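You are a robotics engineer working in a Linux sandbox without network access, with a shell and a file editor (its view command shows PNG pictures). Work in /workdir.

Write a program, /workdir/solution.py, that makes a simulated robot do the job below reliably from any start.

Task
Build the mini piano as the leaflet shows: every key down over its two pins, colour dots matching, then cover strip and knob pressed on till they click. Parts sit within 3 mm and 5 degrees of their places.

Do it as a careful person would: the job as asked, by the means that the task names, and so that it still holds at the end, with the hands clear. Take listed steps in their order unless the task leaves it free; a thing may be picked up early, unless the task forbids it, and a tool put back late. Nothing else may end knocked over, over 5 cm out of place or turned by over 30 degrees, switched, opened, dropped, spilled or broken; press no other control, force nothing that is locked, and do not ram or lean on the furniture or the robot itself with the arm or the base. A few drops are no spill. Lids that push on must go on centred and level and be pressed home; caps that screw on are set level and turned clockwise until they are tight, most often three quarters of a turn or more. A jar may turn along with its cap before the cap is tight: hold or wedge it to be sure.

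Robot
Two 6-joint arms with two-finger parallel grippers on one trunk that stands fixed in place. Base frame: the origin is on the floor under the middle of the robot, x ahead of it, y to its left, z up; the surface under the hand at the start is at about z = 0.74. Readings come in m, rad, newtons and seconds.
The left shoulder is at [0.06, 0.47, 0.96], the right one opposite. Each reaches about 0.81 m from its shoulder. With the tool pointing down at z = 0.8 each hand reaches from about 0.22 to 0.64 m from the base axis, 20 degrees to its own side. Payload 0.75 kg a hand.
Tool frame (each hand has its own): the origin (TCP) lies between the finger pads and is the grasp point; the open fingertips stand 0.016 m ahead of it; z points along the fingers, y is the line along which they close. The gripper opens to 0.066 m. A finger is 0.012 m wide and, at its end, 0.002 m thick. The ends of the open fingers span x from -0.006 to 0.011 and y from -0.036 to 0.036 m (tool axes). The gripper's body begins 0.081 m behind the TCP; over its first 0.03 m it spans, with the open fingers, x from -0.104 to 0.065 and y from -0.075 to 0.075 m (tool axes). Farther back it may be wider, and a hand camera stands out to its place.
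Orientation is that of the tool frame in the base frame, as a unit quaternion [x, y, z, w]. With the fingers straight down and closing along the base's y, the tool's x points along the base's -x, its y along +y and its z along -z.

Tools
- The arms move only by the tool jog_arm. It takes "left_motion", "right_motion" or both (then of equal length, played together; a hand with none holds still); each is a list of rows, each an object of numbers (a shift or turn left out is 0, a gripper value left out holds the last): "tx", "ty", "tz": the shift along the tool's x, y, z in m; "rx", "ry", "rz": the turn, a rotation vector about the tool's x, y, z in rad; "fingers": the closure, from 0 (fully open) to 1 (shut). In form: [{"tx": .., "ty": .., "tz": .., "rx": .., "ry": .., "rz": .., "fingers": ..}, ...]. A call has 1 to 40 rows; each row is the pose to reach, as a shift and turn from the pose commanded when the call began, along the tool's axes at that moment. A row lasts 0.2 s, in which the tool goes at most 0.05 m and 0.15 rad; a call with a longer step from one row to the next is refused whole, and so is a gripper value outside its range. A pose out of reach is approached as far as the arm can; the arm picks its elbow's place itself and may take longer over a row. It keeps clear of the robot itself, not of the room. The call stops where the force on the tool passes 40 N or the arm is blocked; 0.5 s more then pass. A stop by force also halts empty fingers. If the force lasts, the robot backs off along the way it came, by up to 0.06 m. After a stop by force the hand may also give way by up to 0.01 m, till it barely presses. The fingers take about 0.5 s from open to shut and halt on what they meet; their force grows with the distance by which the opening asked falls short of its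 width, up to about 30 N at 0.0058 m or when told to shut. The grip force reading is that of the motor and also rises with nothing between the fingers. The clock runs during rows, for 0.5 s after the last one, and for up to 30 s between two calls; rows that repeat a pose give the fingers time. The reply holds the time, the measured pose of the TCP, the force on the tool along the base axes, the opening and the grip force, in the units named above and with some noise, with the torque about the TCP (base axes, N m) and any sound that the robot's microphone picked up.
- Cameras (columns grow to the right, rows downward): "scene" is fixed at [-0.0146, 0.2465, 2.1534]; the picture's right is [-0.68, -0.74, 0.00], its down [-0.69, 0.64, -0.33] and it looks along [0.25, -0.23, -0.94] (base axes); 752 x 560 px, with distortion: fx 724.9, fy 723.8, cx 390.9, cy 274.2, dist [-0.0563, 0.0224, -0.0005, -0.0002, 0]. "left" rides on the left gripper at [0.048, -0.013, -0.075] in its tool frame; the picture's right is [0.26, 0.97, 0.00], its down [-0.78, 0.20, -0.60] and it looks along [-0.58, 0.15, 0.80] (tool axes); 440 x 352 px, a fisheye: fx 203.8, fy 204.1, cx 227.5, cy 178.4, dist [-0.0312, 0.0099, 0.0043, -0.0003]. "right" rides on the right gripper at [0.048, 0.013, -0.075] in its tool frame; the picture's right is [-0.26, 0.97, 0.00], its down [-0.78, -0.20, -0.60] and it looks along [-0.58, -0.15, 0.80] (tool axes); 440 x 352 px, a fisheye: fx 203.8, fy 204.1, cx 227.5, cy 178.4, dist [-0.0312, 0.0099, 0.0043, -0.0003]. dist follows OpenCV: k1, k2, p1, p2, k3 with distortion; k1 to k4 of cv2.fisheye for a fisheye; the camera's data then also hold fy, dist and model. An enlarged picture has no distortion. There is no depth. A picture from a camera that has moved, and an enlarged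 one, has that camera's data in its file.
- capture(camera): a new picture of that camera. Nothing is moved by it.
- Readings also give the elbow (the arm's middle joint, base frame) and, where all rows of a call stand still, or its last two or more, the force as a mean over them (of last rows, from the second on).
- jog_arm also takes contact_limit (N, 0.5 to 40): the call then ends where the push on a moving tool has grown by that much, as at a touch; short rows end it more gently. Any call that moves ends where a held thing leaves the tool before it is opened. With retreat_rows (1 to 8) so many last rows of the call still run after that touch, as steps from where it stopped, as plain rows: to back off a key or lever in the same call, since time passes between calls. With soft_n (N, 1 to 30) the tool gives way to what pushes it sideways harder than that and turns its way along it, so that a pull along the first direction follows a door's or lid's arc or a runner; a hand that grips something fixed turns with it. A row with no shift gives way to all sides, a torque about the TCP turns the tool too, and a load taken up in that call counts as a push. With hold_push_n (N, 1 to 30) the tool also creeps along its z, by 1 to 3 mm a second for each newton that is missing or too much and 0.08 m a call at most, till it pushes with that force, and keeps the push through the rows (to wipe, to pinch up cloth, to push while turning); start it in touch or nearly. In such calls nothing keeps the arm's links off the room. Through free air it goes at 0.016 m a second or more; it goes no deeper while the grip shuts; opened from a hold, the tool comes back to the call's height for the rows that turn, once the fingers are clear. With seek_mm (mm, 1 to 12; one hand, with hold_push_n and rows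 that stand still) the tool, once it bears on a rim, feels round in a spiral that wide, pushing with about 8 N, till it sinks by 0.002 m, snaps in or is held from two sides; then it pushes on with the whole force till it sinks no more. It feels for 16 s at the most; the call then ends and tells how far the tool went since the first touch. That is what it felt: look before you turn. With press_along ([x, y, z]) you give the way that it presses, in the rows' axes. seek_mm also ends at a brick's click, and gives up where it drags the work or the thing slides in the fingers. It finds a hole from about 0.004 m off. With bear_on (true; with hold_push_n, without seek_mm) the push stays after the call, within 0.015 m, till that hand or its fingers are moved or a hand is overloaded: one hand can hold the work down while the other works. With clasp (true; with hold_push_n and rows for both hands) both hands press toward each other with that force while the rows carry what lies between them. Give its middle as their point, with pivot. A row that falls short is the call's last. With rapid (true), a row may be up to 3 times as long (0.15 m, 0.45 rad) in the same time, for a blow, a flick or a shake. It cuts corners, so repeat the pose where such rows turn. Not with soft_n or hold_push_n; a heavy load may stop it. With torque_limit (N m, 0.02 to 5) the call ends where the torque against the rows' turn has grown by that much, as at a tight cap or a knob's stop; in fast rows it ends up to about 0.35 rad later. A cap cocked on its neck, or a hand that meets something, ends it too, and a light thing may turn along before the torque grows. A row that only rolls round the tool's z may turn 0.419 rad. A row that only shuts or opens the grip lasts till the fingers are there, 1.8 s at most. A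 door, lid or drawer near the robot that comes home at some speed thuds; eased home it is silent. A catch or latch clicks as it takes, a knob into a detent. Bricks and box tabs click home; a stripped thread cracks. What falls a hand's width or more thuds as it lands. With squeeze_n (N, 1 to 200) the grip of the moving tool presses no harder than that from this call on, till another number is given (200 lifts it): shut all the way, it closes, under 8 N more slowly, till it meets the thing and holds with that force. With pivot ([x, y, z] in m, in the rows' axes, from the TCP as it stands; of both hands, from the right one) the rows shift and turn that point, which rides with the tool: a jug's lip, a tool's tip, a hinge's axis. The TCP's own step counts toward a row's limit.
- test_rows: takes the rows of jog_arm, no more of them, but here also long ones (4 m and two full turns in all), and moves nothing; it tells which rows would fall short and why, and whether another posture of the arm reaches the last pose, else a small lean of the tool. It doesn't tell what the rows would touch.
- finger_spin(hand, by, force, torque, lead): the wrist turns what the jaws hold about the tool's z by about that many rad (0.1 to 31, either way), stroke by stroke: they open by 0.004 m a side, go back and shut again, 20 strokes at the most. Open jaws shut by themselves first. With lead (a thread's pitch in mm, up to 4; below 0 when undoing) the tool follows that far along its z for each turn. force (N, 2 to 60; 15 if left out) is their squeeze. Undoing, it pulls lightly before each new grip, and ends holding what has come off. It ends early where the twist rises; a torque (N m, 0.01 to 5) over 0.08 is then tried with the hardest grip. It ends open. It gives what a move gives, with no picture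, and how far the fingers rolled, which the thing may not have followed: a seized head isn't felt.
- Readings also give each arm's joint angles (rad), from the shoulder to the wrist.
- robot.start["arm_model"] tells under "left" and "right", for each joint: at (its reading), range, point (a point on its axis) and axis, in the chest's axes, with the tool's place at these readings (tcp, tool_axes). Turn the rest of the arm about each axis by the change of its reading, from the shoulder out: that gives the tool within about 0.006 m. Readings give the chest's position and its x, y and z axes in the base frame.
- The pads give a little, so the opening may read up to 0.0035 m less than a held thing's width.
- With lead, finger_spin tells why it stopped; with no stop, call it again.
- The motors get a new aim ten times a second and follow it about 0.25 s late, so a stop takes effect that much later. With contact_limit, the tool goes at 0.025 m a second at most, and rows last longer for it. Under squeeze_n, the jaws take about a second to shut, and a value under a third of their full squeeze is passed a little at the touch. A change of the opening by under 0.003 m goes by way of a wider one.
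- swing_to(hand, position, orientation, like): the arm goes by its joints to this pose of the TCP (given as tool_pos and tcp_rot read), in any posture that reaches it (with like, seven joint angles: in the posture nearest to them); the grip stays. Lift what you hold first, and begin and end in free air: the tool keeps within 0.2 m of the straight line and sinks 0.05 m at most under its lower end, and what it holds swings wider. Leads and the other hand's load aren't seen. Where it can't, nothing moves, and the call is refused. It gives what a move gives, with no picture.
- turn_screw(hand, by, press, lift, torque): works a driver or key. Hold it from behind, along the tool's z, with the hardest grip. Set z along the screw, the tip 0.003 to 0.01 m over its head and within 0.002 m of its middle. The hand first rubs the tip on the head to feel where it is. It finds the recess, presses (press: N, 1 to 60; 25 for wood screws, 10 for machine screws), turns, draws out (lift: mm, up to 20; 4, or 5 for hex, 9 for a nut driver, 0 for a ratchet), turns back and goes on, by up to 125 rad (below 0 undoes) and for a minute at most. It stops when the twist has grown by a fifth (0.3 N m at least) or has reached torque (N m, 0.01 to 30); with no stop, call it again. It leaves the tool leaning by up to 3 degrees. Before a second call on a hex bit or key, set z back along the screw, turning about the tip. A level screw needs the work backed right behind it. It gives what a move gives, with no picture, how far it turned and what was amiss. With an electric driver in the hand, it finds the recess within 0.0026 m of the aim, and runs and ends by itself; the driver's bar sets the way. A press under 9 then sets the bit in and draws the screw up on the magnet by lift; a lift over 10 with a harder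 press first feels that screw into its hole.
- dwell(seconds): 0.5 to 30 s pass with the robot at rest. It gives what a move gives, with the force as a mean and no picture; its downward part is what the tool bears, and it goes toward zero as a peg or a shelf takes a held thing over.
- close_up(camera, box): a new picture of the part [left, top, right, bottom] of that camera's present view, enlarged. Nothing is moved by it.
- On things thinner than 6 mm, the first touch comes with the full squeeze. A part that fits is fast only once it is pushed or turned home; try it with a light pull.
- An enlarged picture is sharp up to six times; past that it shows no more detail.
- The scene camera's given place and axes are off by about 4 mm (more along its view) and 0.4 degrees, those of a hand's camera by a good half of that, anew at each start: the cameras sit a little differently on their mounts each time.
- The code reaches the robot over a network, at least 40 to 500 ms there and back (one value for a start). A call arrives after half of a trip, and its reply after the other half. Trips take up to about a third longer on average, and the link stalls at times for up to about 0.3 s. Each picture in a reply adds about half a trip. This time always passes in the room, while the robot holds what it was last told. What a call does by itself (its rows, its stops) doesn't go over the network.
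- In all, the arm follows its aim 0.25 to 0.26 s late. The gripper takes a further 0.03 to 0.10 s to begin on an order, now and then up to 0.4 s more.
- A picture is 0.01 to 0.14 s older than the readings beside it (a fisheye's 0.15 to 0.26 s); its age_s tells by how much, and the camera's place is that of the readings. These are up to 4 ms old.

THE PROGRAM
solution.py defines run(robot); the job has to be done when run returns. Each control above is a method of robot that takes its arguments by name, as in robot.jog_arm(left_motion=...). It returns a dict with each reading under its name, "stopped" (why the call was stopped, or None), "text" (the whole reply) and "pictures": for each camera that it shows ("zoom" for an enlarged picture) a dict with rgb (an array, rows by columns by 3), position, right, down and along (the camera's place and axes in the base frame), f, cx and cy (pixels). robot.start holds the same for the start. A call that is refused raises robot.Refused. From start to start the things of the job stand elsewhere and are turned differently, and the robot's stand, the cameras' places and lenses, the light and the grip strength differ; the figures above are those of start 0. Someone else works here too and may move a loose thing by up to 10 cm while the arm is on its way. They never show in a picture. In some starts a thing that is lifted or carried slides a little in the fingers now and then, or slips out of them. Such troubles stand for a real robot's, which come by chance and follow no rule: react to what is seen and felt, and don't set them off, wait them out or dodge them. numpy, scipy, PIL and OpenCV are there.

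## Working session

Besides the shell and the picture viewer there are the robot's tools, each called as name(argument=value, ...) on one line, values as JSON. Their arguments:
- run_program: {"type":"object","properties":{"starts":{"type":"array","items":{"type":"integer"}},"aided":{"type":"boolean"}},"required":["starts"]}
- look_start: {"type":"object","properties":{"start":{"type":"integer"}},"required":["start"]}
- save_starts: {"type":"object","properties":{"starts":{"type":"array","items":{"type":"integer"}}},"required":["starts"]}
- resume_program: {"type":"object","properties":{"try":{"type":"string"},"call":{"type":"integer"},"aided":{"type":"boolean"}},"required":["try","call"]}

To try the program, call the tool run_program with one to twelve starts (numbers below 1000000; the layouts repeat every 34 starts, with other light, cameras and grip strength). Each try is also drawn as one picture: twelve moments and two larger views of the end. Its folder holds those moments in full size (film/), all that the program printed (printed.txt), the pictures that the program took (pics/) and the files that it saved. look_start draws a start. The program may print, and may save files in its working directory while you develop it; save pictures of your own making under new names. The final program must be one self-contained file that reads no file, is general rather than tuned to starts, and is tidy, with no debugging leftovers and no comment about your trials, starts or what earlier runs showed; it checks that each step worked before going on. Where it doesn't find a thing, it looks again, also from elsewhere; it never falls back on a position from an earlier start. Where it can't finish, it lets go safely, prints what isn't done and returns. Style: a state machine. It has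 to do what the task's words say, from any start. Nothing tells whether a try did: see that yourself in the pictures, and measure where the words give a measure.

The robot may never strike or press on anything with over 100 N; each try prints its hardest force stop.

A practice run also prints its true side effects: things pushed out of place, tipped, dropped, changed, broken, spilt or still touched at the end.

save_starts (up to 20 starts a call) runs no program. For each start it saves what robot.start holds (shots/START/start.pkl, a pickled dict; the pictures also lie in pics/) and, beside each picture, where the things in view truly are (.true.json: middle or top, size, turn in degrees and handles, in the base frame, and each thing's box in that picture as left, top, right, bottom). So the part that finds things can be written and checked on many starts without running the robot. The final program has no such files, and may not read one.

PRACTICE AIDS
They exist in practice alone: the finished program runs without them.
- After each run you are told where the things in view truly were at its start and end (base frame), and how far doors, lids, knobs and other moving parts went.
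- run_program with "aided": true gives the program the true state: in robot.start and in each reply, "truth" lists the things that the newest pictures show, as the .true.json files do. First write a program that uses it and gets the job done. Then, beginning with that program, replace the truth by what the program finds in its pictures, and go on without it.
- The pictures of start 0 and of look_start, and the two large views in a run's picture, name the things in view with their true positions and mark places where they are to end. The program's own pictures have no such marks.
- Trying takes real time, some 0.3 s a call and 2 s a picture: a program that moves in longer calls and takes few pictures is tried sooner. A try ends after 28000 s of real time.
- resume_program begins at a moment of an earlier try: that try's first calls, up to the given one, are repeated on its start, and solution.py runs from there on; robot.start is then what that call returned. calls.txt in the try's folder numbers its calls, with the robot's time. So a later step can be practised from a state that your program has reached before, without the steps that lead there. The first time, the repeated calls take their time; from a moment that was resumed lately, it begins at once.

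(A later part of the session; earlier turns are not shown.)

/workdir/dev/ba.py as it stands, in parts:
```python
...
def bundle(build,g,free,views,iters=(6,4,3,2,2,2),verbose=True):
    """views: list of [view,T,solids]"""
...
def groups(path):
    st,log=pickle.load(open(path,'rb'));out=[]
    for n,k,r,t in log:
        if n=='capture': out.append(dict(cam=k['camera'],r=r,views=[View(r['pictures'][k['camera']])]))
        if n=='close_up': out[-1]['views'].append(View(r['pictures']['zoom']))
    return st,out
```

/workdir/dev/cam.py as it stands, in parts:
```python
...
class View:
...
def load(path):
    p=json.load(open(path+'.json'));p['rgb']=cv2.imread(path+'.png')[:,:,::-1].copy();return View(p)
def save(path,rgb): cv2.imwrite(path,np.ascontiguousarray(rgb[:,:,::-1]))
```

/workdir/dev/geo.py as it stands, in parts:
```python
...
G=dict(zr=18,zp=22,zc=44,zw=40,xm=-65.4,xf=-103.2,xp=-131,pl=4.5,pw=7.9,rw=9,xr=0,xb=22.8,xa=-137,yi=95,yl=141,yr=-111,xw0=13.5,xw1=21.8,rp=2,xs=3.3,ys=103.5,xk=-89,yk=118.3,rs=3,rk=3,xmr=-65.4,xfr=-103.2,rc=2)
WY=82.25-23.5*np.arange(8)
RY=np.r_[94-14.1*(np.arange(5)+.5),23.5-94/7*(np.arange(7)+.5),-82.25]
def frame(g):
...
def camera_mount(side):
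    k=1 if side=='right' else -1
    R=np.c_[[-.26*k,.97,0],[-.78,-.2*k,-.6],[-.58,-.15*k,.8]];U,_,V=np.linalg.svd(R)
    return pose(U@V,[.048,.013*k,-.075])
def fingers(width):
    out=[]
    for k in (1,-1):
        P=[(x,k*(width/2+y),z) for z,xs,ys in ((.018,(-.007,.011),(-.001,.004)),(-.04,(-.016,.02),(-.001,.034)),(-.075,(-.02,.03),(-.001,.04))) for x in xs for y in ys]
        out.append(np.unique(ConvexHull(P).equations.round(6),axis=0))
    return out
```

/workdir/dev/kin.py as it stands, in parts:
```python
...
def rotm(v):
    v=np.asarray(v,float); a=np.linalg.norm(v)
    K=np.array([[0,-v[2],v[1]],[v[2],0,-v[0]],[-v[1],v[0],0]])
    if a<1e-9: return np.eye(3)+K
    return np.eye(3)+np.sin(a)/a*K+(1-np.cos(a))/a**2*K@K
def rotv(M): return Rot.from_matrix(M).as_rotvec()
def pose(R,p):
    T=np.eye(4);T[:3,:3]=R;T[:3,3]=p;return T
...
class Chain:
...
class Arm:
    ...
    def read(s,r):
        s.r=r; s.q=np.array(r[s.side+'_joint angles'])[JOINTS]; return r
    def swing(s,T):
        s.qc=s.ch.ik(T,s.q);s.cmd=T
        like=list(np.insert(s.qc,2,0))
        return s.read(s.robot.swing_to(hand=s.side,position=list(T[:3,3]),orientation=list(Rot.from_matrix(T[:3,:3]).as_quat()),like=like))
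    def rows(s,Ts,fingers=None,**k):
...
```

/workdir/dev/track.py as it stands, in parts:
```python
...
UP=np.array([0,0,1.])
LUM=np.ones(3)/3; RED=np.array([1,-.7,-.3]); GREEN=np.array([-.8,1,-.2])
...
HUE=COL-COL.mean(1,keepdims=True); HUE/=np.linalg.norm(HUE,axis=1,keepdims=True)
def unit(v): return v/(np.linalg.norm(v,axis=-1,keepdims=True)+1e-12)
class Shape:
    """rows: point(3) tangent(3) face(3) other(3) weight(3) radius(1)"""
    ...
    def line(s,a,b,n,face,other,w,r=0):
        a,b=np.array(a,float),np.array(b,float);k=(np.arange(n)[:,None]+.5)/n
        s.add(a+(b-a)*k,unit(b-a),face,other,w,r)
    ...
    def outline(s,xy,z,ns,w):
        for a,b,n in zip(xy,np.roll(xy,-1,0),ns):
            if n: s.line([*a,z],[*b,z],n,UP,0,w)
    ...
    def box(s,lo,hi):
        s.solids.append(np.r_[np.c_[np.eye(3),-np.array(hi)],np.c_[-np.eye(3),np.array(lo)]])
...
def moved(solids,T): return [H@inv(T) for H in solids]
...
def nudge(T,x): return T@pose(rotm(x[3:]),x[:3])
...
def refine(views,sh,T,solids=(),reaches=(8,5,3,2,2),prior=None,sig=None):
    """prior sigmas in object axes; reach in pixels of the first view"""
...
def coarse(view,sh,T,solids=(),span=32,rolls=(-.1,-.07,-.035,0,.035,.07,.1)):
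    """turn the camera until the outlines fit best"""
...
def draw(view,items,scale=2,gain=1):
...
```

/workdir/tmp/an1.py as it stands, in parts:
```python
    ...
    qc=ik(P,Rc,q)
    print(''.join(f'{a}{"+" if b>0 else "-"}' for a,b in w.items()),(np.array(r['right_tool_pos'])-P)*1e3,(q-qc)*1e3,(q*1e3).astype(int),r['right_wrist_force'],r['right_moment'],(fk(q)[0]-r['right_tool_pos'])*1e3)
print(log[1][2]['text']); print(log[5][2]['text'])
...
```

View /workdir/tmp/a.png

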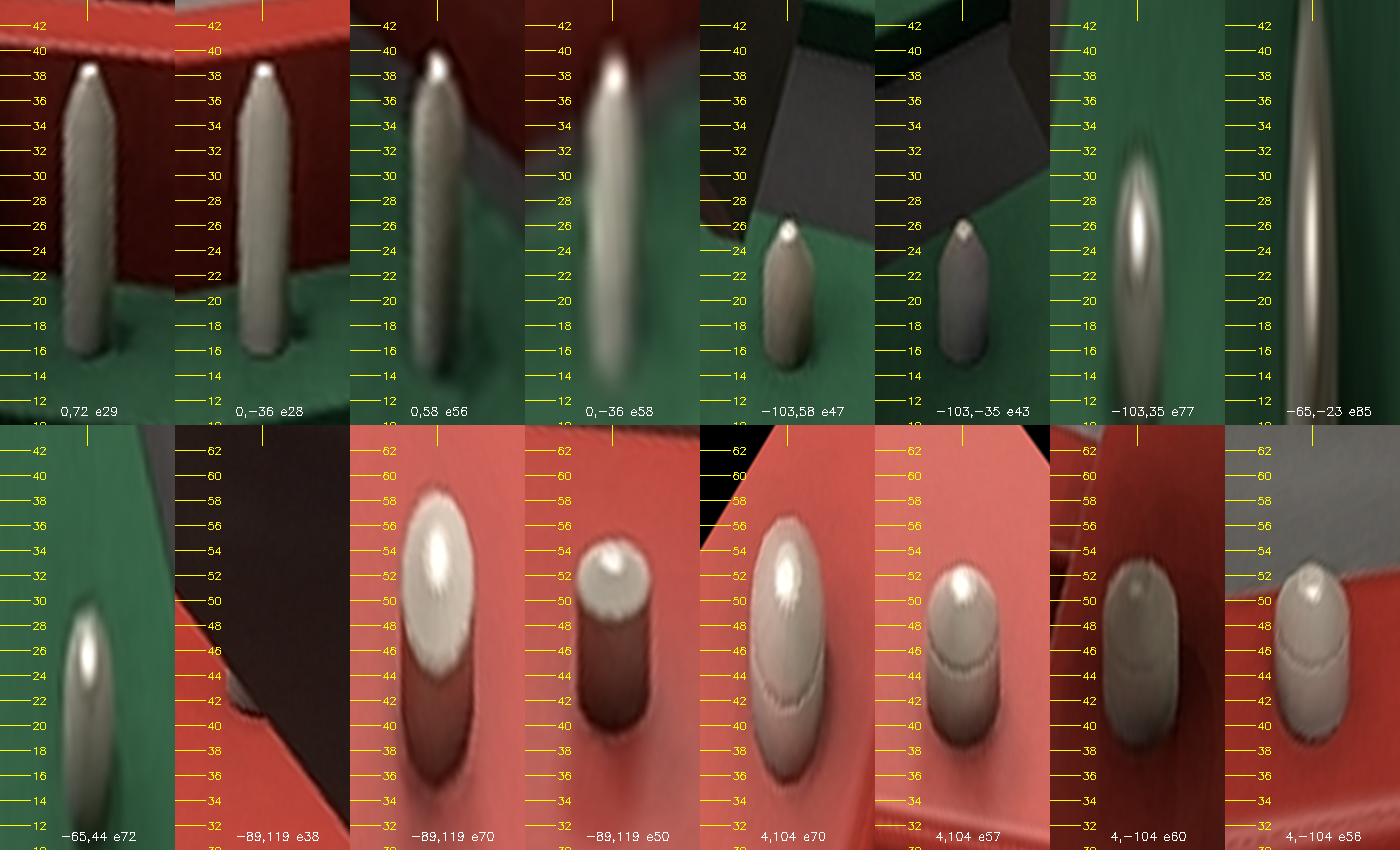

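```bash
cd /workdir
python3 - <<'E'
import re
s=open('dev/geo.py').read()
s=re.sub(r"G=dict\(.*\)\n","G=dict(zr=19.6,zp=25.3,zc=45.95,zw=35.5,xm=-65,xf=-103,xp=-130.8,pl=4.53,pw=8.03,rw=8.9,xr=0,xb=23.9,xa=-136.9,yi=95.8,yl=141.85,yr=-111.8,xw0=15.1,xw1=24.05,rp=1.93,xs=4,ys=104,xk=-89,yk=119,rs=3,rk=2.9,xmr=-65,xfr=-103,rc=2.7)\n",s,1)
open('dev/geo.py','w').write(s)
E
cat > tmp/an6.py <<'E'
import sys,glob; sys.path.insert(0,'dev')
from ba import *
sh=frame(G);out=[]
for path,c in (('runs/006_start22/log.pkl',(.363,-.082)),('runs/006_start4/log.pkl',(.463,-.132)),('runs/004_start4/fric.pkl',(.463,-.132))):
    st,gs=groups(path);F=pose(np.eye(3),[c[0]+.0565,c[1]-.015,.74]);o=[];Tp=None
    for q in gs[:9 if '6_start4' in path else 99]:
        if q['cam']=='scene':continue
        side=q['cam'];v=q['views'][0];oc=moved(fingers(.066),inv(camera_mount(side)))
        if 'fric' in path and Tp is not None: T=Tp@inv(v.T)@F
        else: T,s=coarse(v,sh,inv(v.T)@F,oc)
        T,inf=refine(v,sh,T,oc,reaches=(8,8,5,5,3,2,2));Tp=T@inv(F)@v.T
        o.append(dict(side=side,r={k:x for k,x in q['r'].items() if k!='pictures'},cam=v.T,true=F@inv(T),good=inf['good'],n=inf['n'],cov=inf['cov']))
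    out.append((st['arm_model'],st['chest position'],o));print([(round(x['good'],1)) for x in o]);print(o[0]['r'].keys())
pickle.dump(out,open('tmp/poses.pkl','wb'))
E
time python3 tmp/an6.py | sed 's/np.float64//g'
```

```text
[(1.0), (0.9), (0.9), (1.0), (1.0), (0.9), (1.0), (1.0), (1.0), (0.9), (0.9), (1.0), (0.9), (0.9), (1.0), (1.0), (1.0), (1.0), (0.9), (1.0), (1.0), (1.0), (1.0), (1.0), (0.7), (1.0), (1.0), (1.0), (1.0), (0.9), (1.0), (0.9), (1.0), (1.0), (1.0), (0.8), (1.0), (1.0), (0.9), (0.9), (0.9), (1.0), (0.9), (1.0), (1.0), (1.0), (1.0), (0.9), (0.9), (1.0), (1.0), (0.9), (1.0), (1.0), (1.0), (1.0)]
dict_keys(['stopped', 'text', 'taken', 'truth'])
[(1.0), (1.0), (0.9), (0.7), (1.0), (0.9), (0.9), (1.0)]
dict_keys(['stopped', 'text', 'taken', 'truth'])
[(1.0), (1.0), (1.0), (1.0), (1.0), (1.0), (1.0), (1.0), (1.0), (1.0), (1.0), (1.0), (1.0), (1.0), (1.0), (1.0), (1.0), (1.0), (1.0), (1.0), (1.0), (1.0), (1.0), (1.0), (1.0), (1.0), (1.0), (1.0), (1.0), (1.0), (1.0), (1.0), (1.0), (1.0), (1.0), (1.0), (1.0), (1.0), (1.0), (1.0), (1.0), (1.0), (1.0), (1.0), (1.0), (1.0), (1.0), (1.0), (1.0)]
dict_keys(['stopped', 'text', 'taken'])<stdin>:3: DeprecationWarning: 'count' is passed as positional argument

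real	0m45.197s
user	0m41.265s
sys	0m5.888s
```

```bash
cd /workdir; cat > tmp/an7.py <<'E'
import sys,glob; sys.path.insert(0,'dev')
from ba import *
from scipy.optimize import least_squares
np.set_printoptions(precision=1,suppress=True,linewidth=200)
out=pickle.load(open('tmp/poses.pkl','rb'))
for s in (0,1,22):
    st=pickle.load(open(f'shots/{s}/start.pkl','rb'))
    for side in ('left','right'):
        M=inv(Chain(st,side).home)@View(st['pictures'][side]).T;print(s,side,M[:3,3]*1e3,(M[:3,:3].T*1e3).ravel())
st,log=pickle.load(open('runs/006_start22/log.pkl','rb'))
Q=[(np.array(log[i-1][2][k['camera']+'_joint angles'])[JOINTS]) for i,(n,k,r,t) in enumerate(log) if n=='capture' and k['camera']!='scene']
for side in ('right','left'):
    ch=Chain(st,side);M=inv(ch.home)@View(st['pictures'][side]).T
    rows=[];prev=None
    for q,o in zip(Q,out[0][2]):
        if o['side']!=side: continue
        q=ch.ik(o['cam']@inv(M),q);qt=ch.ik(o['true']@inv(M),q)
        T,J=ch.fk(q,True);com=T[:3,:3]@[-.005,0,-.11];tau=(J[:3]+np.cross(J[3:].T,com).T)[2]*-1e3
        if o['good']>.85 and prev is not None and qt is not None: rows.append(np.r_[(qt-q)*1e3,tau[1:],np.sign(q-prev),q])
        prev=q
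    rows=np.array(rows)
    print(side);
    for r in rows[np.argsort(rows[:,9])][::2]: print(r[:6],r[6:11].astype(int),r[11:17].astype(int),r[17:])
E
python3 tmp/an7.py
```

```text
0 left [ 47.6 -12.7 -75.4] [ 255.6  966.8   -0.6 -776.1  204.8 -596.4 -576.5  152.9  802.7]
0 right [ 47.6  13.3 -75. ] [-256.4  966.6   -0.2 -776.  -206.  -596.1 -576.2 -152.7  802.9]
1 left [ 47.5 -12.5 -75.8] [ 256.4  966.6    0.9 -775.6  206.3 -596.5 -576.8  152.2  802.6]
1 right [ 47.5  12.6 -75.2] [-255.5  966.8    1.2 -775.8 -204.3 -596.9 -576.9 -153.4  802.3]
22 left [ 47.8 -12.9 -75.2] [ 257.2  966.4    0.1 -775.1  206.4 -597.2 -577.1  153.5  802.1]
22 right [ 47.5  12.6 -75. ] [-254.7  967.    -0.5 -775.5 -204.5 -597.3 -577.7 -151.8  802. ]
right
[-33.6   5.8 -14.9  68.9  42.3 -62.8] [522 267  18 -29   0] [-1  1 -1 -1  1  1] [ 1.   0.8  0.9 -0.2  1.8 -0.5]
[-51.4 -17.1  24.5  85.5  17.1 -72.8] [554 278  -8 -21   0] [-1  1 -1 -1  1 -1] [ 0.7  0.9  0.7  0.1  1.7 -2.8]
[-42.9 -14.7  18.4  75.9  24.8 -70.6] [518 284 -16  -8   0] [-1  1 -1  1  1 -1] [ 0.9  0.7  1.1  0.1  1.4 -2.2]
[-46.7  -4.1   2.4  80.   34.2 -74. ] [515 274   7  -7   0] [ 1 -1  1  1 -1  1] [ 1.2  0.7  1.2 -0.1  1.3  2.6]
[-38.2   8.6 -17.7  72.4  46.6 -56.6] [454 275  -2  -5   0] [ 1 -1  1 -1 -1  1] [1.  0.4 1.5 0.1 1.3 0.5]
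[-39.3  -1.2  -6.1  76.5  45.2 -63.2] [487 279   7  -4   0] [ 1  1 -1 -1  1 -1] [ 1.1  0.6  1.4 -0.1  1.3 -0.6]
[-38.8  -0.1  -6.5  77.6  37.3 -68. ] [524 289   9  -3   0] [-1 -1 -1 -1  1 -1] [ 0.8  0.7  1.1 -0.2  1.4 -0.9]
[-44.7  -0.7  -3.7  82.6  40.5 -74.3] [569 296  -5  -1   0] [ 1  1 -1 -1  1 -1] [ 1.   0.9  0.6  0.   1.6 -2.2]
[-47.4   1.3  -8.1  85.1  35.2 -77.8] [504 288   0   1   0] [-1 -1  1  1 -1  1] [0.8 0.6 1.3 0.  1.2 2.2]
[-39.6  14.3 -31.8  77.4  53.3 -64.3] [563 303   3   3   0] [-1  1 -1  1  1  1] [1.1 0.8 0.8 0.  1.5 1. ]
[-43.1   3.5 -12.5  79.   44.  -66.5] [436 261   6   5   0] [-1 -1  1  1 -1 -1] [ 1.   0.4  1.7 -0.   1.   0.8]
[-42.5  -0.1  -7.8  82.3  42.7 -69.6] [505 294   9   6   0] [ 1 -1  1 -1 -1 -1] [ 1.2  0.6  1.3 -0.1  1.2  0.8]
[-47.7   2.2  -9.7  84.   42.9 -77.1] [489 275  -9   8   0] [-1 -1  1  1 -1  1] [0.8 0.6 1.5 0.2 1.  2.1]
[-41.8  -0.1  -4.8  77.7  34.8 -67.9] [447 285  23  10   0] [-1  1 -1  1  1  1] [ 1.1  0.4  1.6 -0.3  1.   1.3]
[-54.6   0.3  -2.8  96.   37.8 -89.8] [456 275  -8  13   0] [-1 -1  1  1 -1  1] [0.8 0.4 1.6 0.2 0.9 2.3]
[-47.1   0.9  -4.7  84.4  43.1 -75.7] [497 300 -15  21   0] [-1 -1  1  1 -1  1] [1.  0.5 1.5 0.3 0.9 2.3]
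left
[-10.  -18.8  45.8  32.5 -34.4  43.5] [555 275 -19 -14   0] [-1 -1  1  1 -1  1] [0.9 1.  0.9 0.3 1.5 1.1]
[ -9.5 -19.7  46.   32.3 -34.4  45.1] [548 286 -14  -8   0] [ 1  1 -1 -1  1 -1] [1.  0.8 0.9 0.2 1.5 1.2]
[-10.9  -9.8  29.4  34.  -21.9  49.3] [543 287  20  -1   0] [ 1 -1  1 -1 -1  1] [ 1.2  0.8  1.1 -0.2  1.3  1.4]
[-12.5   7.6  -4.2  35.1  -8.8  47.8] [556 291   4   0   0] [ 1  1 -1 -1  1 -1] [ 1.1  0.9  1.  -0.1  1.3 -2.1]
[-11.  -11.   32.1  32.4 -26.2  50.5] [520 282  11   2   0] [ 1 -1  1 -1  1 -1] [ 1.2  0.7  1.2 -0.1  1.2  1.1]
[-11.4 -17.2  45.2  33.1 -32.3  48.1] [577 299  15   3   0] [ 1  1 -1 -1 -1  1] [ 1.2  0.9  0.8 -0.1  1.4  1.2]
[ -9.2   4.8   2.6  26.3 -13.4  55.1] [518 283  26   4   0] [ 1 -1  1 -1 -1 -1] [ 1.2  0.7  1.3 -0.5  1.  -1.8]
[-15.8   0.4  10.9  35.2 -20.4  44.7] [481 271 -22   8   0] [-1 -1  1  1 -1 -1] [ 0.9  0.6  1.5  0.3  0.9 -1.1]
[ -3.6  -0.9   9.1  25.4 -12.5  57. ] [562 302 -15  13   0] [ 1 -1  1  1 -1  1] [1.1 0.8 1.  0.2 1.1 2.4]
[ -3.6  -8.9  24.4  30.4 -32.7  55.6] [500 293 -14  21   0] [-1 -1  1  1 -1  1] [0.9 0.5 1.5 0.3 0.8 2.5]
```

```bash
cd /workdir; cat > tmp/an8.py <<'E'
import sys,glob; sys.path.insert(0,'dev')
from ba import *
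from scipy.optimize import least_squares
np.set_printoptions(precision=1,suppress=True,linewidth=200)
out=pickle.load(open('tmp/poses.pkl','rb'))
Ms={s:[] for s in('left','right')}
for s in range(34):
    st=pickle.load(open(f'shots/{s}/start.pkl','rb'))
    for side in Ms: Ms[side].append(inv(Chain(st,side).home)@View(st['pictures'][side]).T)
for side in Ms: print(side,(np.mean(Ms[side],0)[:3].T*1e3).round(1).ravel())
st,log=pickle.load(open('runs/006_start22/log.pkl','rb'))
Q=[(np.array(log[i-1][2][k['camera']+'_joint angles'])[JOINTS]) for i,(n,k,r,t) in enumerate(log) if n=='capture' and k['camera']!='scene']
for side in ('right','left'):
    ch=Chain(st,side);M=np.mean(Ms[side],0);M[:3,:3]=Rot.from_matrix(M[:3,:3]).as_matrix()
    D=[];prev=None
    for q,o in zip(Q,out[0][2]):
        if o['side']!=side: continue
        q=ch.ik(o['cam']@inv(M),q)
        T,J=ch.fk(q,True);com=T[:3,:3]@[-.005,0,-.11];tau=-(J[:3]+np.cross(J[3:].T,com).T)[2]
        if o['good']>.85 and prev is not None: D.append((q,tau,np.sign(q-prev),o['true']@inv(M),J))
        prev=q
    def res(x,use):
        r=[]
        for q,tau,sg,Tt,J in D:
            dq=x[:6]+use[0]*x[15:21]*tau+use[1]*x[21:27]*sg
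            Tm=nudge(nudge(np.eye(4),np.r_[x[12:14],0,0,0,0])@ch.fk(q+dq),x[6:12])
            r.append(np.r_[(Tt[:3,3]-Tm[:3,3])*1e3,rotv(Tt[:3,:3]@Tm[:3,:3].T)*200])
        return np.r_[np.ravel(r),x[:6]*5,x[6:9]*200,x[9:12]*100,x[12:15]*1000,x[15:21]*.5,x[21:]*10]
    for use in ((0,0),(1,0),(1,1)):
        s=least_squares(res,np.zeros(27),args=(use,));r=s.fun[:6*len(D)].reshape(-1,6)
        print(side,use,'off',s.x[:6]*1e3,'mount',s.x[6:12]*1e3,'fr',s.x[12:14]*1e3,'grav',s.x[15:21]*1e3,'dir',s.x[21:]*1e3,'\n   rms mm',r[:,:3].std(0),'mrad',r[:,3:].std(0)*5)
        if use==(1,0) and side=='right':
            for (q,tau,sg,Tt,J),e in list(zip(D,r))[:16]: print('     ',np.linalg.solve(J,np.r_[e[:3]/1e3,e[3:]/200])*1e3,sg.astype(int),(tau*1e3).astype(int)[3:])
E
python3 tmp/an8.py
```

```text
left [ 256.1  966.7    0.3 -775.7  205.7 -596.6 -576.8  152.6  802.5   47.7  -12.6  -75.4]
right [-255.9  966.7    0.2 -775.7 -205.2 -596.8 -576.8 -152.9  802.4   47.6   12.7  -75.1]
right (0, 0) off [-36.4  -2.    3.8  78.3  29.9 -62.4] mount [-0.8  1.8 -1.9  2.6  3.8 -0.2] fr [ 2.5 -1.4] grav [0. 0. 0. 0. 0. 0.] dir [0. 0. 0. 0. 0. 0.] 
   rms mm [0.7 0.8 0.5] mrad [3.9 4.3 3. ]
right (1, 0) off [-36.6  -0.    3.2  78.4  30.3 -62.5] mount [-0.7  1.8 -2.   2.5  3.7 -0.2] fr [ 2.3 -1.5] grav [  -0.    -2.    -2.8  -46.5   51.6 -628.1] dir [0. 0. 0. 0. 0. 0.] 
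   rms mm [0.7 0.8 0.5] mrad [4. 4. 3.]
      [  4.4  -7.7  15.4  -5.3 -11.1   4.7] [ 1  1 -1 -1  1 -1] [16 12  0]
      [ 3.7  3.6 -7.1 -5.3  2.4 -2.4] [-1  1 -1  1  1  1] [ 22 -15   0]
      [-1.4  0.   0.5  0.1 -2.1  1.4] [-1 -1  1  1 -1 -1] [6 6 0]
      [  1.1  40.  -80.1   1.3  43.2   5.6] [ 1  1 -1  1  1  1] [-6 -4  0]
      [ 0.6  0.9 -2.4  0.4  1.  -2.4] [-1 -1  1  1 -1  1] [-9  8  0]
      [ -2.2  21.6 -40.2   5.6  26.4  -6.6] [ 1  1 -1 -1  1 -1] [-5 -1  0]
      [ 1.9 -0.5  0.6 -3.6  0.2  1.9] [ 1 -1  1  1 -1  1] [-2  8  0]
      [ 2.3 -1.1  1.7 -4.4 -3.   0.9] [-1 -1 -1 -1  1 -1] [13 -6  0]
      [-8.7 -4.6 10.  12.8 -7.7 -3.5] [-1  1 -1  1  1 -1] [-5 -8  0]
      [-3.2 -1.4  4.1 -1.9 -6.6  2.7] [ 1 -1  1 -1 -1  1] [18  6  0]
      [ 1.2 -2.7  7.2 -5.2 -8.7  6.3] [-1  1 -1  1  1  1] [23 10  0]
      [ -2.4   6.8 -13.8   1.9  15.1  -0.2] [ 1  1 -1  1  1 -1] [-1  7  0]
      [ 3.3  1.3 -5.2 -4.1  3.7  2.4] [-1  1 -1  1  1  1] [-22 -22   0]
      [-1.5 -4.9  6.5  3.1 -5.7 -2.5] [ 1 -1  1 -1 -1 -1] [2 1 0]
      [  3.6   5.6 -10.   -3.5   6.5   1.5] [ 1  1 -1  1  1  1] [0 5 0]
      [-0.1 -2.4  4.   2.1 -6.7 -3.6] [-1 -1  1  1 -1  1] [1 1 0]
right (1, 1) off [-36.8   0.    1.6  78.5  30.7 -62.8] mount [-0.7  1.9 -1.9  2.5  3.7 -0.2] fr [ 2.2 -1.5] grav [  -0.    -1.8    0.8  -57.9   59.9 -497.3] dir [-0.   0.6  1.2 -0.3  1.  -0.5] 
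   rms mm [0.7 0.8 0.5] mrad [4.  4.  2.9]
left (0, 0) off [-12.4  -2.6  10.2  32.8 -14.1  47.1] mount [ 1.   2.3  1.6  0.2 -0.2 -0.1] fr [-0.9  0.5] grav [0. 0. 0. 0. 0. 0.] dir [0. 0. 0. 0. 0. 0.] 
   rms mm [0.3 0.3 0.3] mrad [3.1 3.2 1.7]
left (1, 0) off [-12.3  -7.8  -4.6  32.6 -15.3  47.2] mount [ 1.   2.3  1.8  0.2 -0.3 -0.1] fr [-0.7  0.1] grav [  -0.     4.7   64.9   17.2 -116.7  446. ] dir [0. 0. 0. 0. 0. 0.] 
   rms mm [0.3 0.3 0.3] mrad [2.9 2.8 1.6]
left (1, 1) off [-12.3 -11.   -2.1  32.6 -15.6  47.3] mount [ 0.9  2.3  2.   0.1 -0.3 -0.1] fr [-0.7 -0.1] grav [  -0.     8.6   60.7   21.  -106.1  330.1] dir [ 0.3 -0.4 -0.3  0.3  0.1 -0.8] 
   rms mm [0.3 0.3 0.3] mrad [2.8 2.8 1.4]
```

```bash
cd /workdir
cat > tmp/an9.py <<'E'
import sys,glob; sys.path.insert(0,'dev')
from ba import *
np.set_printoptions(precision=1,suppress=True,linewidth=200)
out=pickle.load(open('tmp/poses.pkl','rb'))
st,log=pickle.load(open('runs/004_start4/fric.pkl','rb'))
I=[i for i,(n,k,r,t) in enumerate(log) if n=='capture'][1:]
ch=Chain(st,'right');M=inv(ch.home)@View(st['pictures']['right']).T
os_=out[2][2][-len(I):];D0=None
for i,o in zip(I,os_):
    q=np.array(log[i-1][2]['right_joint angles'])[JOINTS];A=o['cam']@inv(M);B=o['true']@inv(M);D=inv(A)@B
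    if D0 is None: D0=D
    E=inv(D0)@D
    print(log[i-1][1]['right_motion'],E[:3,3]*1e3,rotv(E[:3,:3])*1e3,'moved since reply',(A[:3,3]-log[i-1][2]['right_tool_pos'])*1e3,(q*1e3).astype(int))
E
python3 tmp/an9.py | sed "s/\[{//;s/}\]//" | awk 'NR<=8 || NR>=25'
```

```text
'tx': 0.0015 [0. 0. 0.] [0. 0. 0.] moved since reply [ 0.2 -0.2  0. ] [ 731  546 1445    2 1169  730]
'tx': 0.0015 [-0.1  0.  -0. ] [ 0.7  1.2 -0.1] moved since reply [ 0.1  0.1 -0.1] [ 740  546 1471    2 1157  738]
'tx': -0.0015 [0.1 0.  0.1] [0.2 1.5 0. ] moved since reply [ 0.4 -0.3  0.2] [ 737  546 1466    2 1161  738]
'tx': -0.0015 [ 0.1 -0.1  0.1] [ 0.6 -0.7  0.3] moved since reply [ 0.2 -0.2  0. ] [ 730  548 1440    2 1173  730]
'tx': -0.0015 [0.1 0.1 0. ] [ 1.4 -0.2 -0.3] moved since reply [0.5 0.  0.1] [ 723  559 1419    2 1180  723]
'tx': -0.0015 [-0.  -0.3 -0.1] [ 0.6 -1.3  0. ] moved since reply [-0.1 -0.   0.1] [ 712  576 1391    2 1194  712]
'tx': 0.0015 [-0.1 -0.2 -0. ] [ 0.9 -0.6 -0.8] moved since reply [-0.   0.  -0.1] [ 714  576 1401    2 1187  712]
'tx': 0.0015 [-0.1 -0.1  0.1] [ 0.8  0.2 -0.5] moved since reply [-0.1  0.1 -0. ] [ 723  576 1421    2 1180  721]
'rx': 0.008 [-0.6 -0.6  0. ] [ 0.2  0.7 -0.6] moved since reply [-0.4  0.6 -0. ] [ 733  560 1421  -23 1199  742]
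'rx': 0.008 [ 0.2 -0.1  0.2] [-0.   1.4  0.1] moved since reply [ 0.2 -0.1  0.2] [ 744  574 1396  -45 1232  761]
'rx': -0.008 [0.4 0.1 0.1] [ 0.3  0.6 -0.5] moved since reply [ 0.7 -0.7  0.1] [ 740  574 1405  -28 1204  754]
'rx': -0.008 [-0.  -0.1 -0.1] [0.5 0.8 0. ] moved since reply [ 0.1 -0.2  0. ] [ 730  574 1431    0 1176  731]
'rx': -0.008 [-0.  -0.1 -0.2] [ 1.1  0.5 -0.3] moved since reply [ 0.3  0.  -0. ] [ 721  572 1454   23 1143  712]
'rx': -0.008 [-0.2 -0.2  0.1] [ 1.5 -1.  -0.1] moved since reply [ 0.2 -0.2  0.2] [ 709  562 1470   49 1117  689]
'rx': 0.008 [-0.2 -0.3  0.2] [ 0.8 -0.   0.7] moved since reply [0.1 0.2 0. ] [ 710  559 1470   38 1134  695]
'rx': 0.008 [-0.2 -0.3  0.3] [1.  0.7 0.1] moved since reply [0.1 0.2 0.4] [ 723  557 1450    9 1166  721]
'ry': 0.008 [-0.1 -0.3  0.2] [-1.  -1.3 -0.3] moved since reply [0.3 0.3 0.2] [ 723  560 1421   19 1199  716]
'ry': 0.008 [ 0.  -0.2  0.4] [-0.1 -0.6 -1.3] moved since reply [ 0.6 -0.3  0.4] [ 712  572 1395   42 1237  696]
'ry': -0.008 [-0.2 -0.2  0.1] [ 0.1 -0.7 -0.7] moved since reply [-0.1 -0.   0.2] [ 714  574 1398   26 1215  703]
'ry': -0.008 [-0.1 -0.3  0.1] [ 0.5  0.2 -0.2] moved since reply [0.2 0.  0.1] [ 723  574 1428    3 1175  719]
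'ry': -0.008 [-0.1 -0.3  0. ] [0.2 0.6 1.1] moved since reply [ 0.  -0.1  0.4] [ 731  572 1449  -19 1143  738]
'ry': -0.008 [ 0.  -0.3 -0. ] [0.2 1.6 1.9] moved since reply [-0.1  0.5  0.1] [ 740  557 1478  -42 1110  759]
'ry': 0.008 [-0.1 -0.2  0.3] [0.3 0.6 0.3] moved since reply [0.2 0.1 0.3] [ 738  553 1478  -24 1129  750]
'ry': 0.008 [-0.1 -0.4  0.1] [0.4 0.4 0.5] moved since reply [0.  0.2 0.4] [ 730  553 1450   -2 1162  733]
'rz': 0.008 [ 0.1 -0.2  0.1] [ 0.5  1.2 -0.6] moved since reply [ 0.1 -0.   0.1] [ 728  553 1440   -2 1175  754]
'rz': 0.008 [ 0.2 -0.3  0.3] [-0.3  1.4 -0. ] moved since reply [0.3 0.2 0.1] [ 726  555 1438    3 1175  787]
'rz': -0.008 [ 0.  -0.2  0. ] [-0.3  1.6 -0.8] moved since reply [ 0.3 -0.  -0.1] [ 726  555 1435   -2 1173  768]
'rz': -0.008 [ 0.1 -0.4 -0. ] [1.  0.3 0.1] moved since reply [ 0.2  0.1 -0.2] [ 728  555 1435    2 1173  735]
'rz': -0.008 [ 0.  -0.2  0. ] [ 0.9 -0.5  0. ] moved since reply [ 0.3 -0.1 -0.1] [ 728  557 1433    0 1173  698]
'rz': -0.008 [-0. -0.  0.] [ 1.2 -1.5 -0.2] moved since reply [ 0.3 -0.3 -0.1] [ 728  557 1433    0 1173  670]
'rz': 0.008 [-0.2 -0.3  0.2] [ 1.1 -0.8 -0. ] moved since reply [ 0.1 -0.  -0. ] [ 728  557 1431    0 1175  689]
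'rz': 0.008 [-0.2 -0.2  0.1] [ 1.1 -0.  -0.3] moved since reply [ 0.  -0.1 -0.2] [ 728  557 1431    0 1175  719]
```

```bash
cd /workdir
cat > tmp/an10.py <<'E'
import sys,glob; sys.path.insert(0,'dev')
from ba import *
np.set_printoptions(precision=1,suppress=True,linewidth=200)
def replay(path,side):
    st,log=pickle.load(open(path,'rb'));ch=Chain(st,side);out=[];cmd=None;qp=None
    for n,k,r,t in log:
        if n=='swing_to' and k['hand']==side: cmd=pose(Rot.from_quat(k['orientation']).as_matrix(),k['position']);last=None
        elif n=='jog_arm' and side+'_motion' in k:
            f=lambda w:cmd@pose(rotm([w.get(a,0) for a in('rx','ry','rz')]),[w.get(a,0) for a in('tx','ty','tz')])
            rows=k[side+'_motion'];last=f(rows[-2]) if len(rows)>1 else cmd;cmd=f(rows[-1])
        elif n!='dwell' or cmd is None: continue
        q=np.array(r[side+'_joint angles'])[JOINTS]
        if r['stopped']: cmd=ch.fk(q);continue
        qc=ch.ik(cmd,q)
        if last is None or qc is None: continue
        T,J=ch.fk(q,True);tau=J.T@np.r_[r[side+'_wrist_force'],r[side+'_moment']]
        # horizontal lever arms
        T0=ch.fk(q);r_w=np.linalg.norm((T[:3,3]-.2*T[:3,2]-ch.point[1])[:2])
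        out.append(dict(n=n,q=q,qc=qc,d=qc-ch.ik(last,qc),tau=tau,J=J,T=T))
    return out
if __name__=='__main__':
  o=replay('runs/004_start4/fric.pkl','right')
  E=np.array([x['q']-x['qc'] for x in o]);TA=np.array([x['tau'] for x in o])
  for j in range(6):
    a,b=np.polyfit(E[:,j],TA[:,j],1);print(j,'kp',round(a,1),'zero',round(-b/a*1e3,1),'tau range',TA[:,j].min().round(2),TA[:,j].max().round(2),'res',np.std(TA[:,j]-a*E[:,j]-b).round(2),np.percentile(E[:,j]*1e3,[2,15,85,98]))
  for path,side in(('runs/006_start22/log.pkl','right'),('runs/006_start22/log.pkl','left'),('runs/006_start4/log.pkl','right')):
    o=[x for x in replay(path,side) if x['n']=='dwell'];print(path,side)
    for j in range(6):
      for sg in(1,-1):
        s=[x for x in o if x['d'][j]*sg>.004]
        if len(s)<3: continue
        e=np.array([x['q'][j]-x['qc'][j] for x in s])*1e3;lev=np.array([-x['J'][2,j] for x in s]);ta=np.array([x['tau'][j] for x in s])
        print(' j',j,sg,len(s),'e',e.mean().round(1),e.std().round(1),'tau',ta.mean().round(2),ta.std().round(2), 'vs lever',(np.c_[lev*1e3,e][np.argsort(lev)][::max(1,len(s)//6)].round().astype(int).tolist()) if j in(1,2) else '')
E
python3 tmp/an10.py
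```

```text
0 kp 61.0 zero -0.2 tau range -0.75 0.81 res 0.27 [-5.2 -3.6  2.5  4.9]
1 kp -16.7 zero 45.5 tau range -2.24 3.3 res 1.43 [ 4.2  9.4 37.3 47.6]
2 kp 360.3 zero 2.5 tau range -5.39 5.34 res 1.62 [-9.7 -6.2 12.9 19. ]
3 kp -5.7 zero 1.4 tau range -0.3 0.4 res 0.13 [-6.  -1.7  2.4  7.7]
4 kp -219.9 zero 3.1 tau range -3.58 3.25 res 1.62 [-8.2 -3.   7.3  9.1]
5 kp 3.3 zero -0.3 tau range -0.07 0.09 res 0.03 [-9.3 -5.   5.6  9.5]
runs/006_start22/log.pkl right
 j 0 1 11 e 11.4 6.8 tau -0.26 0.57 vs lever 
 j 0 -1 31 e -60.6 45.6 tau 0.01 0.3 vs lever 
 j 1 1 13 e -112.7 57.3 tau 0.98 0.54 vs lever [[460, -83], [473, -97], [477, -258], [492, -120], [514, -145], [530, -170], [583, -36]]
 j 1 -1 32 e -58.7 28.8 tau 0.16 0.35 vs lever [[264, -56], [265, -66], [265, -64], [265, -63], [388, -27], [476, 24], [532, -136]]
 j 2 1 15 e 211.1 89.5 tau -3.4 0.93 vs lever [[259, 225], [273, 157], [274, 276], [293, 214], [295, 268], [297, 214], [304, 321], [322, 45]]
 j 2 -1 13 e 270.8 111.0 tau 3.35 0.82 vs lever [[222, 565], [268, 137], [278, 318], [281, 274], [293, 198], [298, 212], [334, 107]]
 j 3 1 13 e -44.2 14.3 tau -0.0 0.14 vs lever 
 j 3 -1 31 e -27.7 30.4 tau 0.04 0.15 vs lever 
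 j 4 1 33 e -102.8 56.2 tau 0.74 1.36 vs lever 
 j 4 -1 15 e -126.5 54.0 tau -2.47 0.63 vs lever 
 j 5 1 30 e -57.2 55.1 tau -0.01 0.03 vs lever 
 j 5 -1 19 e 29.1 40.7 tau 0.02 0.03 vs lever 
runs/006_start22/log.pkl left
 j 0 1 10 e -2.6 1.8 tau -0.39 0.82 vs lever 
 j 0 -1 8 e 4.2 1.2 tau 0.36 0.89 vs lever 
 j 1 1 9 e 25.0 15.2 tau 2.73 0.45 vs lever [[535, 11], [553, 13], [553, 24], [563, 27], [579, 9], [590, 20], [594, 52], [606, 51], [613, 19]]
 j 1 -1 10 e 54.0 4.4 tau -0.25 0.94 vs lever [[492, 49], [519, 52], [530, 55], [535, 61], [536, 45], [539, 57], [541, 56], [573, 55], [590, 58], [590, 52]]
 j 2 1 10 e -2.0 6.9 tau -4.3 1.16 vs lever [[255, -10], [281, -2], [282, -4], [284, -5], [302, 3], [307, 16], [310, -5], [310, -1], [330, -4], [332, -8]]
 j 2 -1 9 e 1.5 22.7 tau 4.95 1.23 vs lever [[264, -7], [273, 19], [297, 31], [298, -11], [299, 7], [301, 16], [307, -53], [311, 4], [324, 8]]
 j 3 1 9 e 8.1 4.5 tau 0.08 0.17 vs lever 
 j 3 -1 10 e 14.4 1.9 tau -0.07 0.18 vs lever 
 j 4 1 9 e 3.4 12.3 tau 2.29 3.2 vs lever 
 j 4 -1 11 e 4.8 5.4 tau -1.9 3.08 vs lever 
 j 5 1 10 e -7.6 4.9 tau -0.02 0.03 vs lever 
 j 5 -1 10 e -3.2 3.6 tau 0.02 0.03 vs lever 
runs/006_start4/log.pkl right
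 j 0 1 12 e -2.7 2.2 tau 0.02 0.45 vs lever 
 j 0 -1 11 e 2.3 1.8 tau 0.29 0.23 vs lever 
 j 1 1 15 e 3.2 4.3 tau 0.95 1.03 vs lever [[259, -2], [368, 1], [416, -4], [494, 0], [519, 3], [523, 4], [533, 8], [582, -1]]
 j 1 -1 9 e 35.7 7.5 tau 0.22 0.34 vs lever [[218, 25], [254, 27], [325, 30], [361, 29], [391, 37], [457, 41], [461, 44], [473, 46], [486, 42]]
 j 2 1 10 e -4.3 3.9 tau -3.35 0.48 vs lever [[182, 2], [208, -1], [210, -1], [227, -2], [232, -4], [270, -8], [273, -7], [276, -6], [291, -3], [292, -12]]
 j 2 -1 14 e 16.2 6.1 tau 4.24 0.76 vs lever [[194, 12], [222, 18], [237, 20], [264, 21], [277, 11], [288, 15], [315, 15]]
 j 3 1 8 e -3.0 3.2 tau 0.02 0.12 vs lever 
 j 3 -1 12 e 3.4 4.2 tau -0.05 0.21 vs lever 
 j 4 1 13 e -5.1 4.4 tau 2.56 0.75 vs lever 
 j 4 -1 11 e 4.6 4.3 tau -1.35 1.48 vs lever 
 j 5 1 11 e -5.1 5.4 tau 0.02 0.05 vs lever 
 j 5 -1 17 e 4.5 3.3 tau 0.03 0.03 vs lever 
```

```bash
cd /workdir
cat >> dev/geo.py <<'E'
WHITE=[0,2,4,5,7,9,11,12];BLACK=[1,3,6,8,10]
K=dict(gap=1.1,gapt=1.1,xf=-123,xs=-85,xb=12,h=16,xd=-110.5,rd=8,rh=2.5)
def white(i,g=K):
    s=Shape();g=type('o',(),{k:v/1e3 for k,v in g.items()})
    c=(WY[i]-RY[WHITE[i]])/1e3;t=((.0141 if i<3 else .094/7 if i<7 else .0235)-g.gapt)/2;w=(.0235-g.gap)/2
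    xy=np.array([(g.xf,c-w),(g.xs,c-w),(g.xs,-t),(g.xb,-t),(g.xb,t),(g.xs,t),(g.xs,c+w),(g.xf,c+w)])
    ns=[8,2*(abs(c-w+t)>.003),18,4,18,2*(abs(c+w-t)>.003),8,6]
    s.outline(xy,g.h,ns,LUM)
    for a,b,n in zip(xy,np.roll(xy,-1,0),ns):
        if n>2: s.line([*b,0],[*a,0],n//2,np.cross(unit(np.r_[b-a,0]),UP),0,LUM*.7)
    s.E[-sum(n//2 for n in ns if n>2):,3:6]*=-1
    s.ring([g.xd,c,g.h],g.rd,20,HUE[i]-LUM*.5);s.ring([0,0,g.h],g.rh,8,-LUM)
    s.box([g.xf,c-w,0],[g.xs,c+w,g.h]);s.box([g.xs,-t,0],[g.xb,t,g.h])
    return s
B=dict(w=6,wt=4.8,xf=-82,xt=-77,xs=-18,xb=12,h=16,ht=27,rh=2.5,wb=6)
def polyhedron(s,faces,w,step):
    """faces: lists of corners, counter-clockwise from outside"""
    faces=[np.array(f,float) for f in faces];nor=[unit(np.cross(f,np.roll(f,-1,0)).sum(0)) for f in faces]
    edge={(tuple(a),tuple(b)):n for f,n in zip(faces,nor) for a,b in zip(f,np.roll(f,-1,0))}
    for (a,b),n in edge.items():
        if (b,a) in edge: s.line(a,b,max(2,round(np.linalg.norm(np.subtract(a,b))/step)),n,edge[b,a],w)
def frustum(s,lo,hi,z0,z1,w,step,floor=True):
    ring=lambda r,z:[(r[0],r[2],z),(r[1],r[2],z),(r[1],r[3],z),(r[0],r[3],z)]
    a,b=ring(lo,z0),ring(hi,z1)
    polyhedron(s,[b]+[[a[i],a[(i+1)%4],b[(i+1)%4],b[i]] for i in range(4)]+[a[::-1]]*floor,w,step)
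    s.solids.append(np.unique(ConvexHull(a+b).equations.round(7),axis=0))
def black(g=B):
    s=Shape();g=type('o',(),{k:v/1e3 for k,v in g.items()})
    r=(g.xf,g.xb,-g.w,g.w);frustum(s,r,r,0,g.h,-LUM,.0037)
    frustum(s,(g.xf,g.xs,-g.wb,g.wb),(g.xt,g.xs,-g.wt,g.wt),g.h,g.ht,-LUM,.0037,False)
    s.ring([0,0,g.h],g.rh,8,-LUM)
    return s
C=dict(l=112,w=21,z0=10,z1=18,y=104,r=3.3,x=0)
def cover(g=C):
    s=Shape();g=type('o',(),{k:v/1e3 for k,v in g.items()})
    r=(-g.w,g.w,-g.l,g.l);frustum(s,r,r,g.z0,g.z1,RED,.0051)
    for k in(1,-1): s.ring([g.x,k*g.y,g.z1],g.r,10,-RED)
    return s
E
cat > tmp/an11.py <<'E'
import sys,glob; sys.path.insert(0,'dev')
from ba import *
np.set_printoptions(precision=2,suppress=True,linewidth=200)
oc=moved(fingers(.066),inv(camera_mount('right')))
st,gs=groups('runs/006_start4/log.pkl');tr=gs[0]['r']['truth']
ch=Chain(st,'right');M=inv(ch.home)@View(st['pictures']['right']).T
def true_cam(v):
    q=ch.ik(v.T@inv(M),[.6,.5,1.4,0,1.2,0]) 
    return v.T
def part(nm,k,off):
    t=[t for t in tr if t['name'].startswith(nm)][k];R=rotm([0,0,np.radians(t['yaw']+90)]);return pose(R,np.r_[t['centre'][:2],.74]+R@off)
ims=[]
for nm,k,off,rng,build,g,fixed in(('black',4,[.035,0,0],range(9,13),black,B,('xb',)),('teal',0,[.0555,.0016,0],range(13,18),lambda g:white(4,g),K,('xb',)),('pink',0,[.0555,0,0],range(18,23),lambda g:white(7,g),K,('xb',)),('cover',0,[0,0,0],range(23,28),cover,C,('l','z1'))):
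    P=part(nm,k,off);views=[];sh=build(g)
    for j in rng:
        vs=gs[j]['views'];T,s=coarse(vs[0],sh,inv(vs[0].T)@P,oc);T,inf=refine(vs,sh,T,oc,reaches=(8,6,4,3,2),sig=[.02]*3+[.08]*3);views.append([vs[1:],T,oc])
    fixed=fixed+(('xf',) if nm!='cover' else ())
    g2=bundle(build,g,[k for k in g if k not in fixed],views,iters=(6,5,4,3,3),verbose=False);sh=build(g2)
    for vs,T,_ in views[:4]:
        T,inf=refine(vs,sh,T,oc,reaches=(3,));ims.append(draw(vs[0],[(sh,T,inf)],1,1.8 if nm=='black' else 1))
save('tmp/a.png',np.vstack([np.hstack(ims[k:k+4]) for k in (0,4,12)]))
E
time python3 tmp/an11.py
```

```text
w=6.03(0.03), wt=4.94(0.05), xt=-77.06(1.30), xs=-20.77(0.08), h=15.61(0.11), ht=26.43(0.14), rh=2.64(0.02), wb=5.90(0.08)
gap=1.19(0.04), gapt=1.15(0.02), xs=-83.17(0.06), h=15.11(0.10), xd=-108.94(0.03), rd=7.95(0.02), rh=2.46(0.03)
gap=1.23(0.05), gapt=1.19(0.05), xs=-84.98(1.34), h=16.36(0.40), xd=-109.25(0.07), rd=8.00(0.03), rh=2.65(0.03)/workdir/dev/track.py:104: RuntimeWarning: Mean of empty slice.
  uv,n,P=image_edges(view,E,T);C=P@T[:3,:3].T+T[:3,3];mid=unit(unit(C).mean(0))
numpy/_core/_methods.py:136: RuntimeWarning: invalid value encountered in divide
  ret = um.true_divide(
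Traceback (most recent call last):
  File "/workdir/tmp/an11.py", line 16, in <module>
    vs=gs[j]['views'];T,s=coarse(vs[0],sh,inv(vs[0].T)@P,oc);T,inf=refine(vs,sh,T,oc,reaches=(8,6,4,3,2),sig=[.02]*3+[.08]*3);views.append([vs[1:],T,oc])
                          ~~~~~~^^^^^^^^^^^^^^^^^^^^^^^^^^^^
  File "/workdir/dev/track.py", line 108, in coarse
    s=np.clip(((sample(img,U-2*n)-sample(img,U+2*n))*E[:,12:15]).sum(2),-.3,.3).mean(1)
                ~~~~~~^^^^^^^^^^^
  File "/workdir/dev/track.py", line 62, in sample
    return cv2.remap(img,uv[...,0].astype(np.float32),uv[...,1].astype(np.float32),cv2.INTER_LINEAR,borderMode=cv2.BORDER_REPLICATE)
           ~~~~~~~~~^^^^^^^^^^^^^^^^^^^^^^^^^^^^^^^^^^^^^^^^^^^^^^^^^^^^^^^^^^^^^^^^^^^^^^^^^^^^^^^^^^^^^^^^^^^^^^^^^^^^^^^^^^^^^^^^
cv2.error: OpenCV(4.12.0) /io/opencv/modules/imgproc/src/imgwarp.cpp:1703: error: (-215:Assertion failed) !_map1.empty() in function 'remap'


real	0m7.617s
user	0m6.878s
sys	0m1.002s
```

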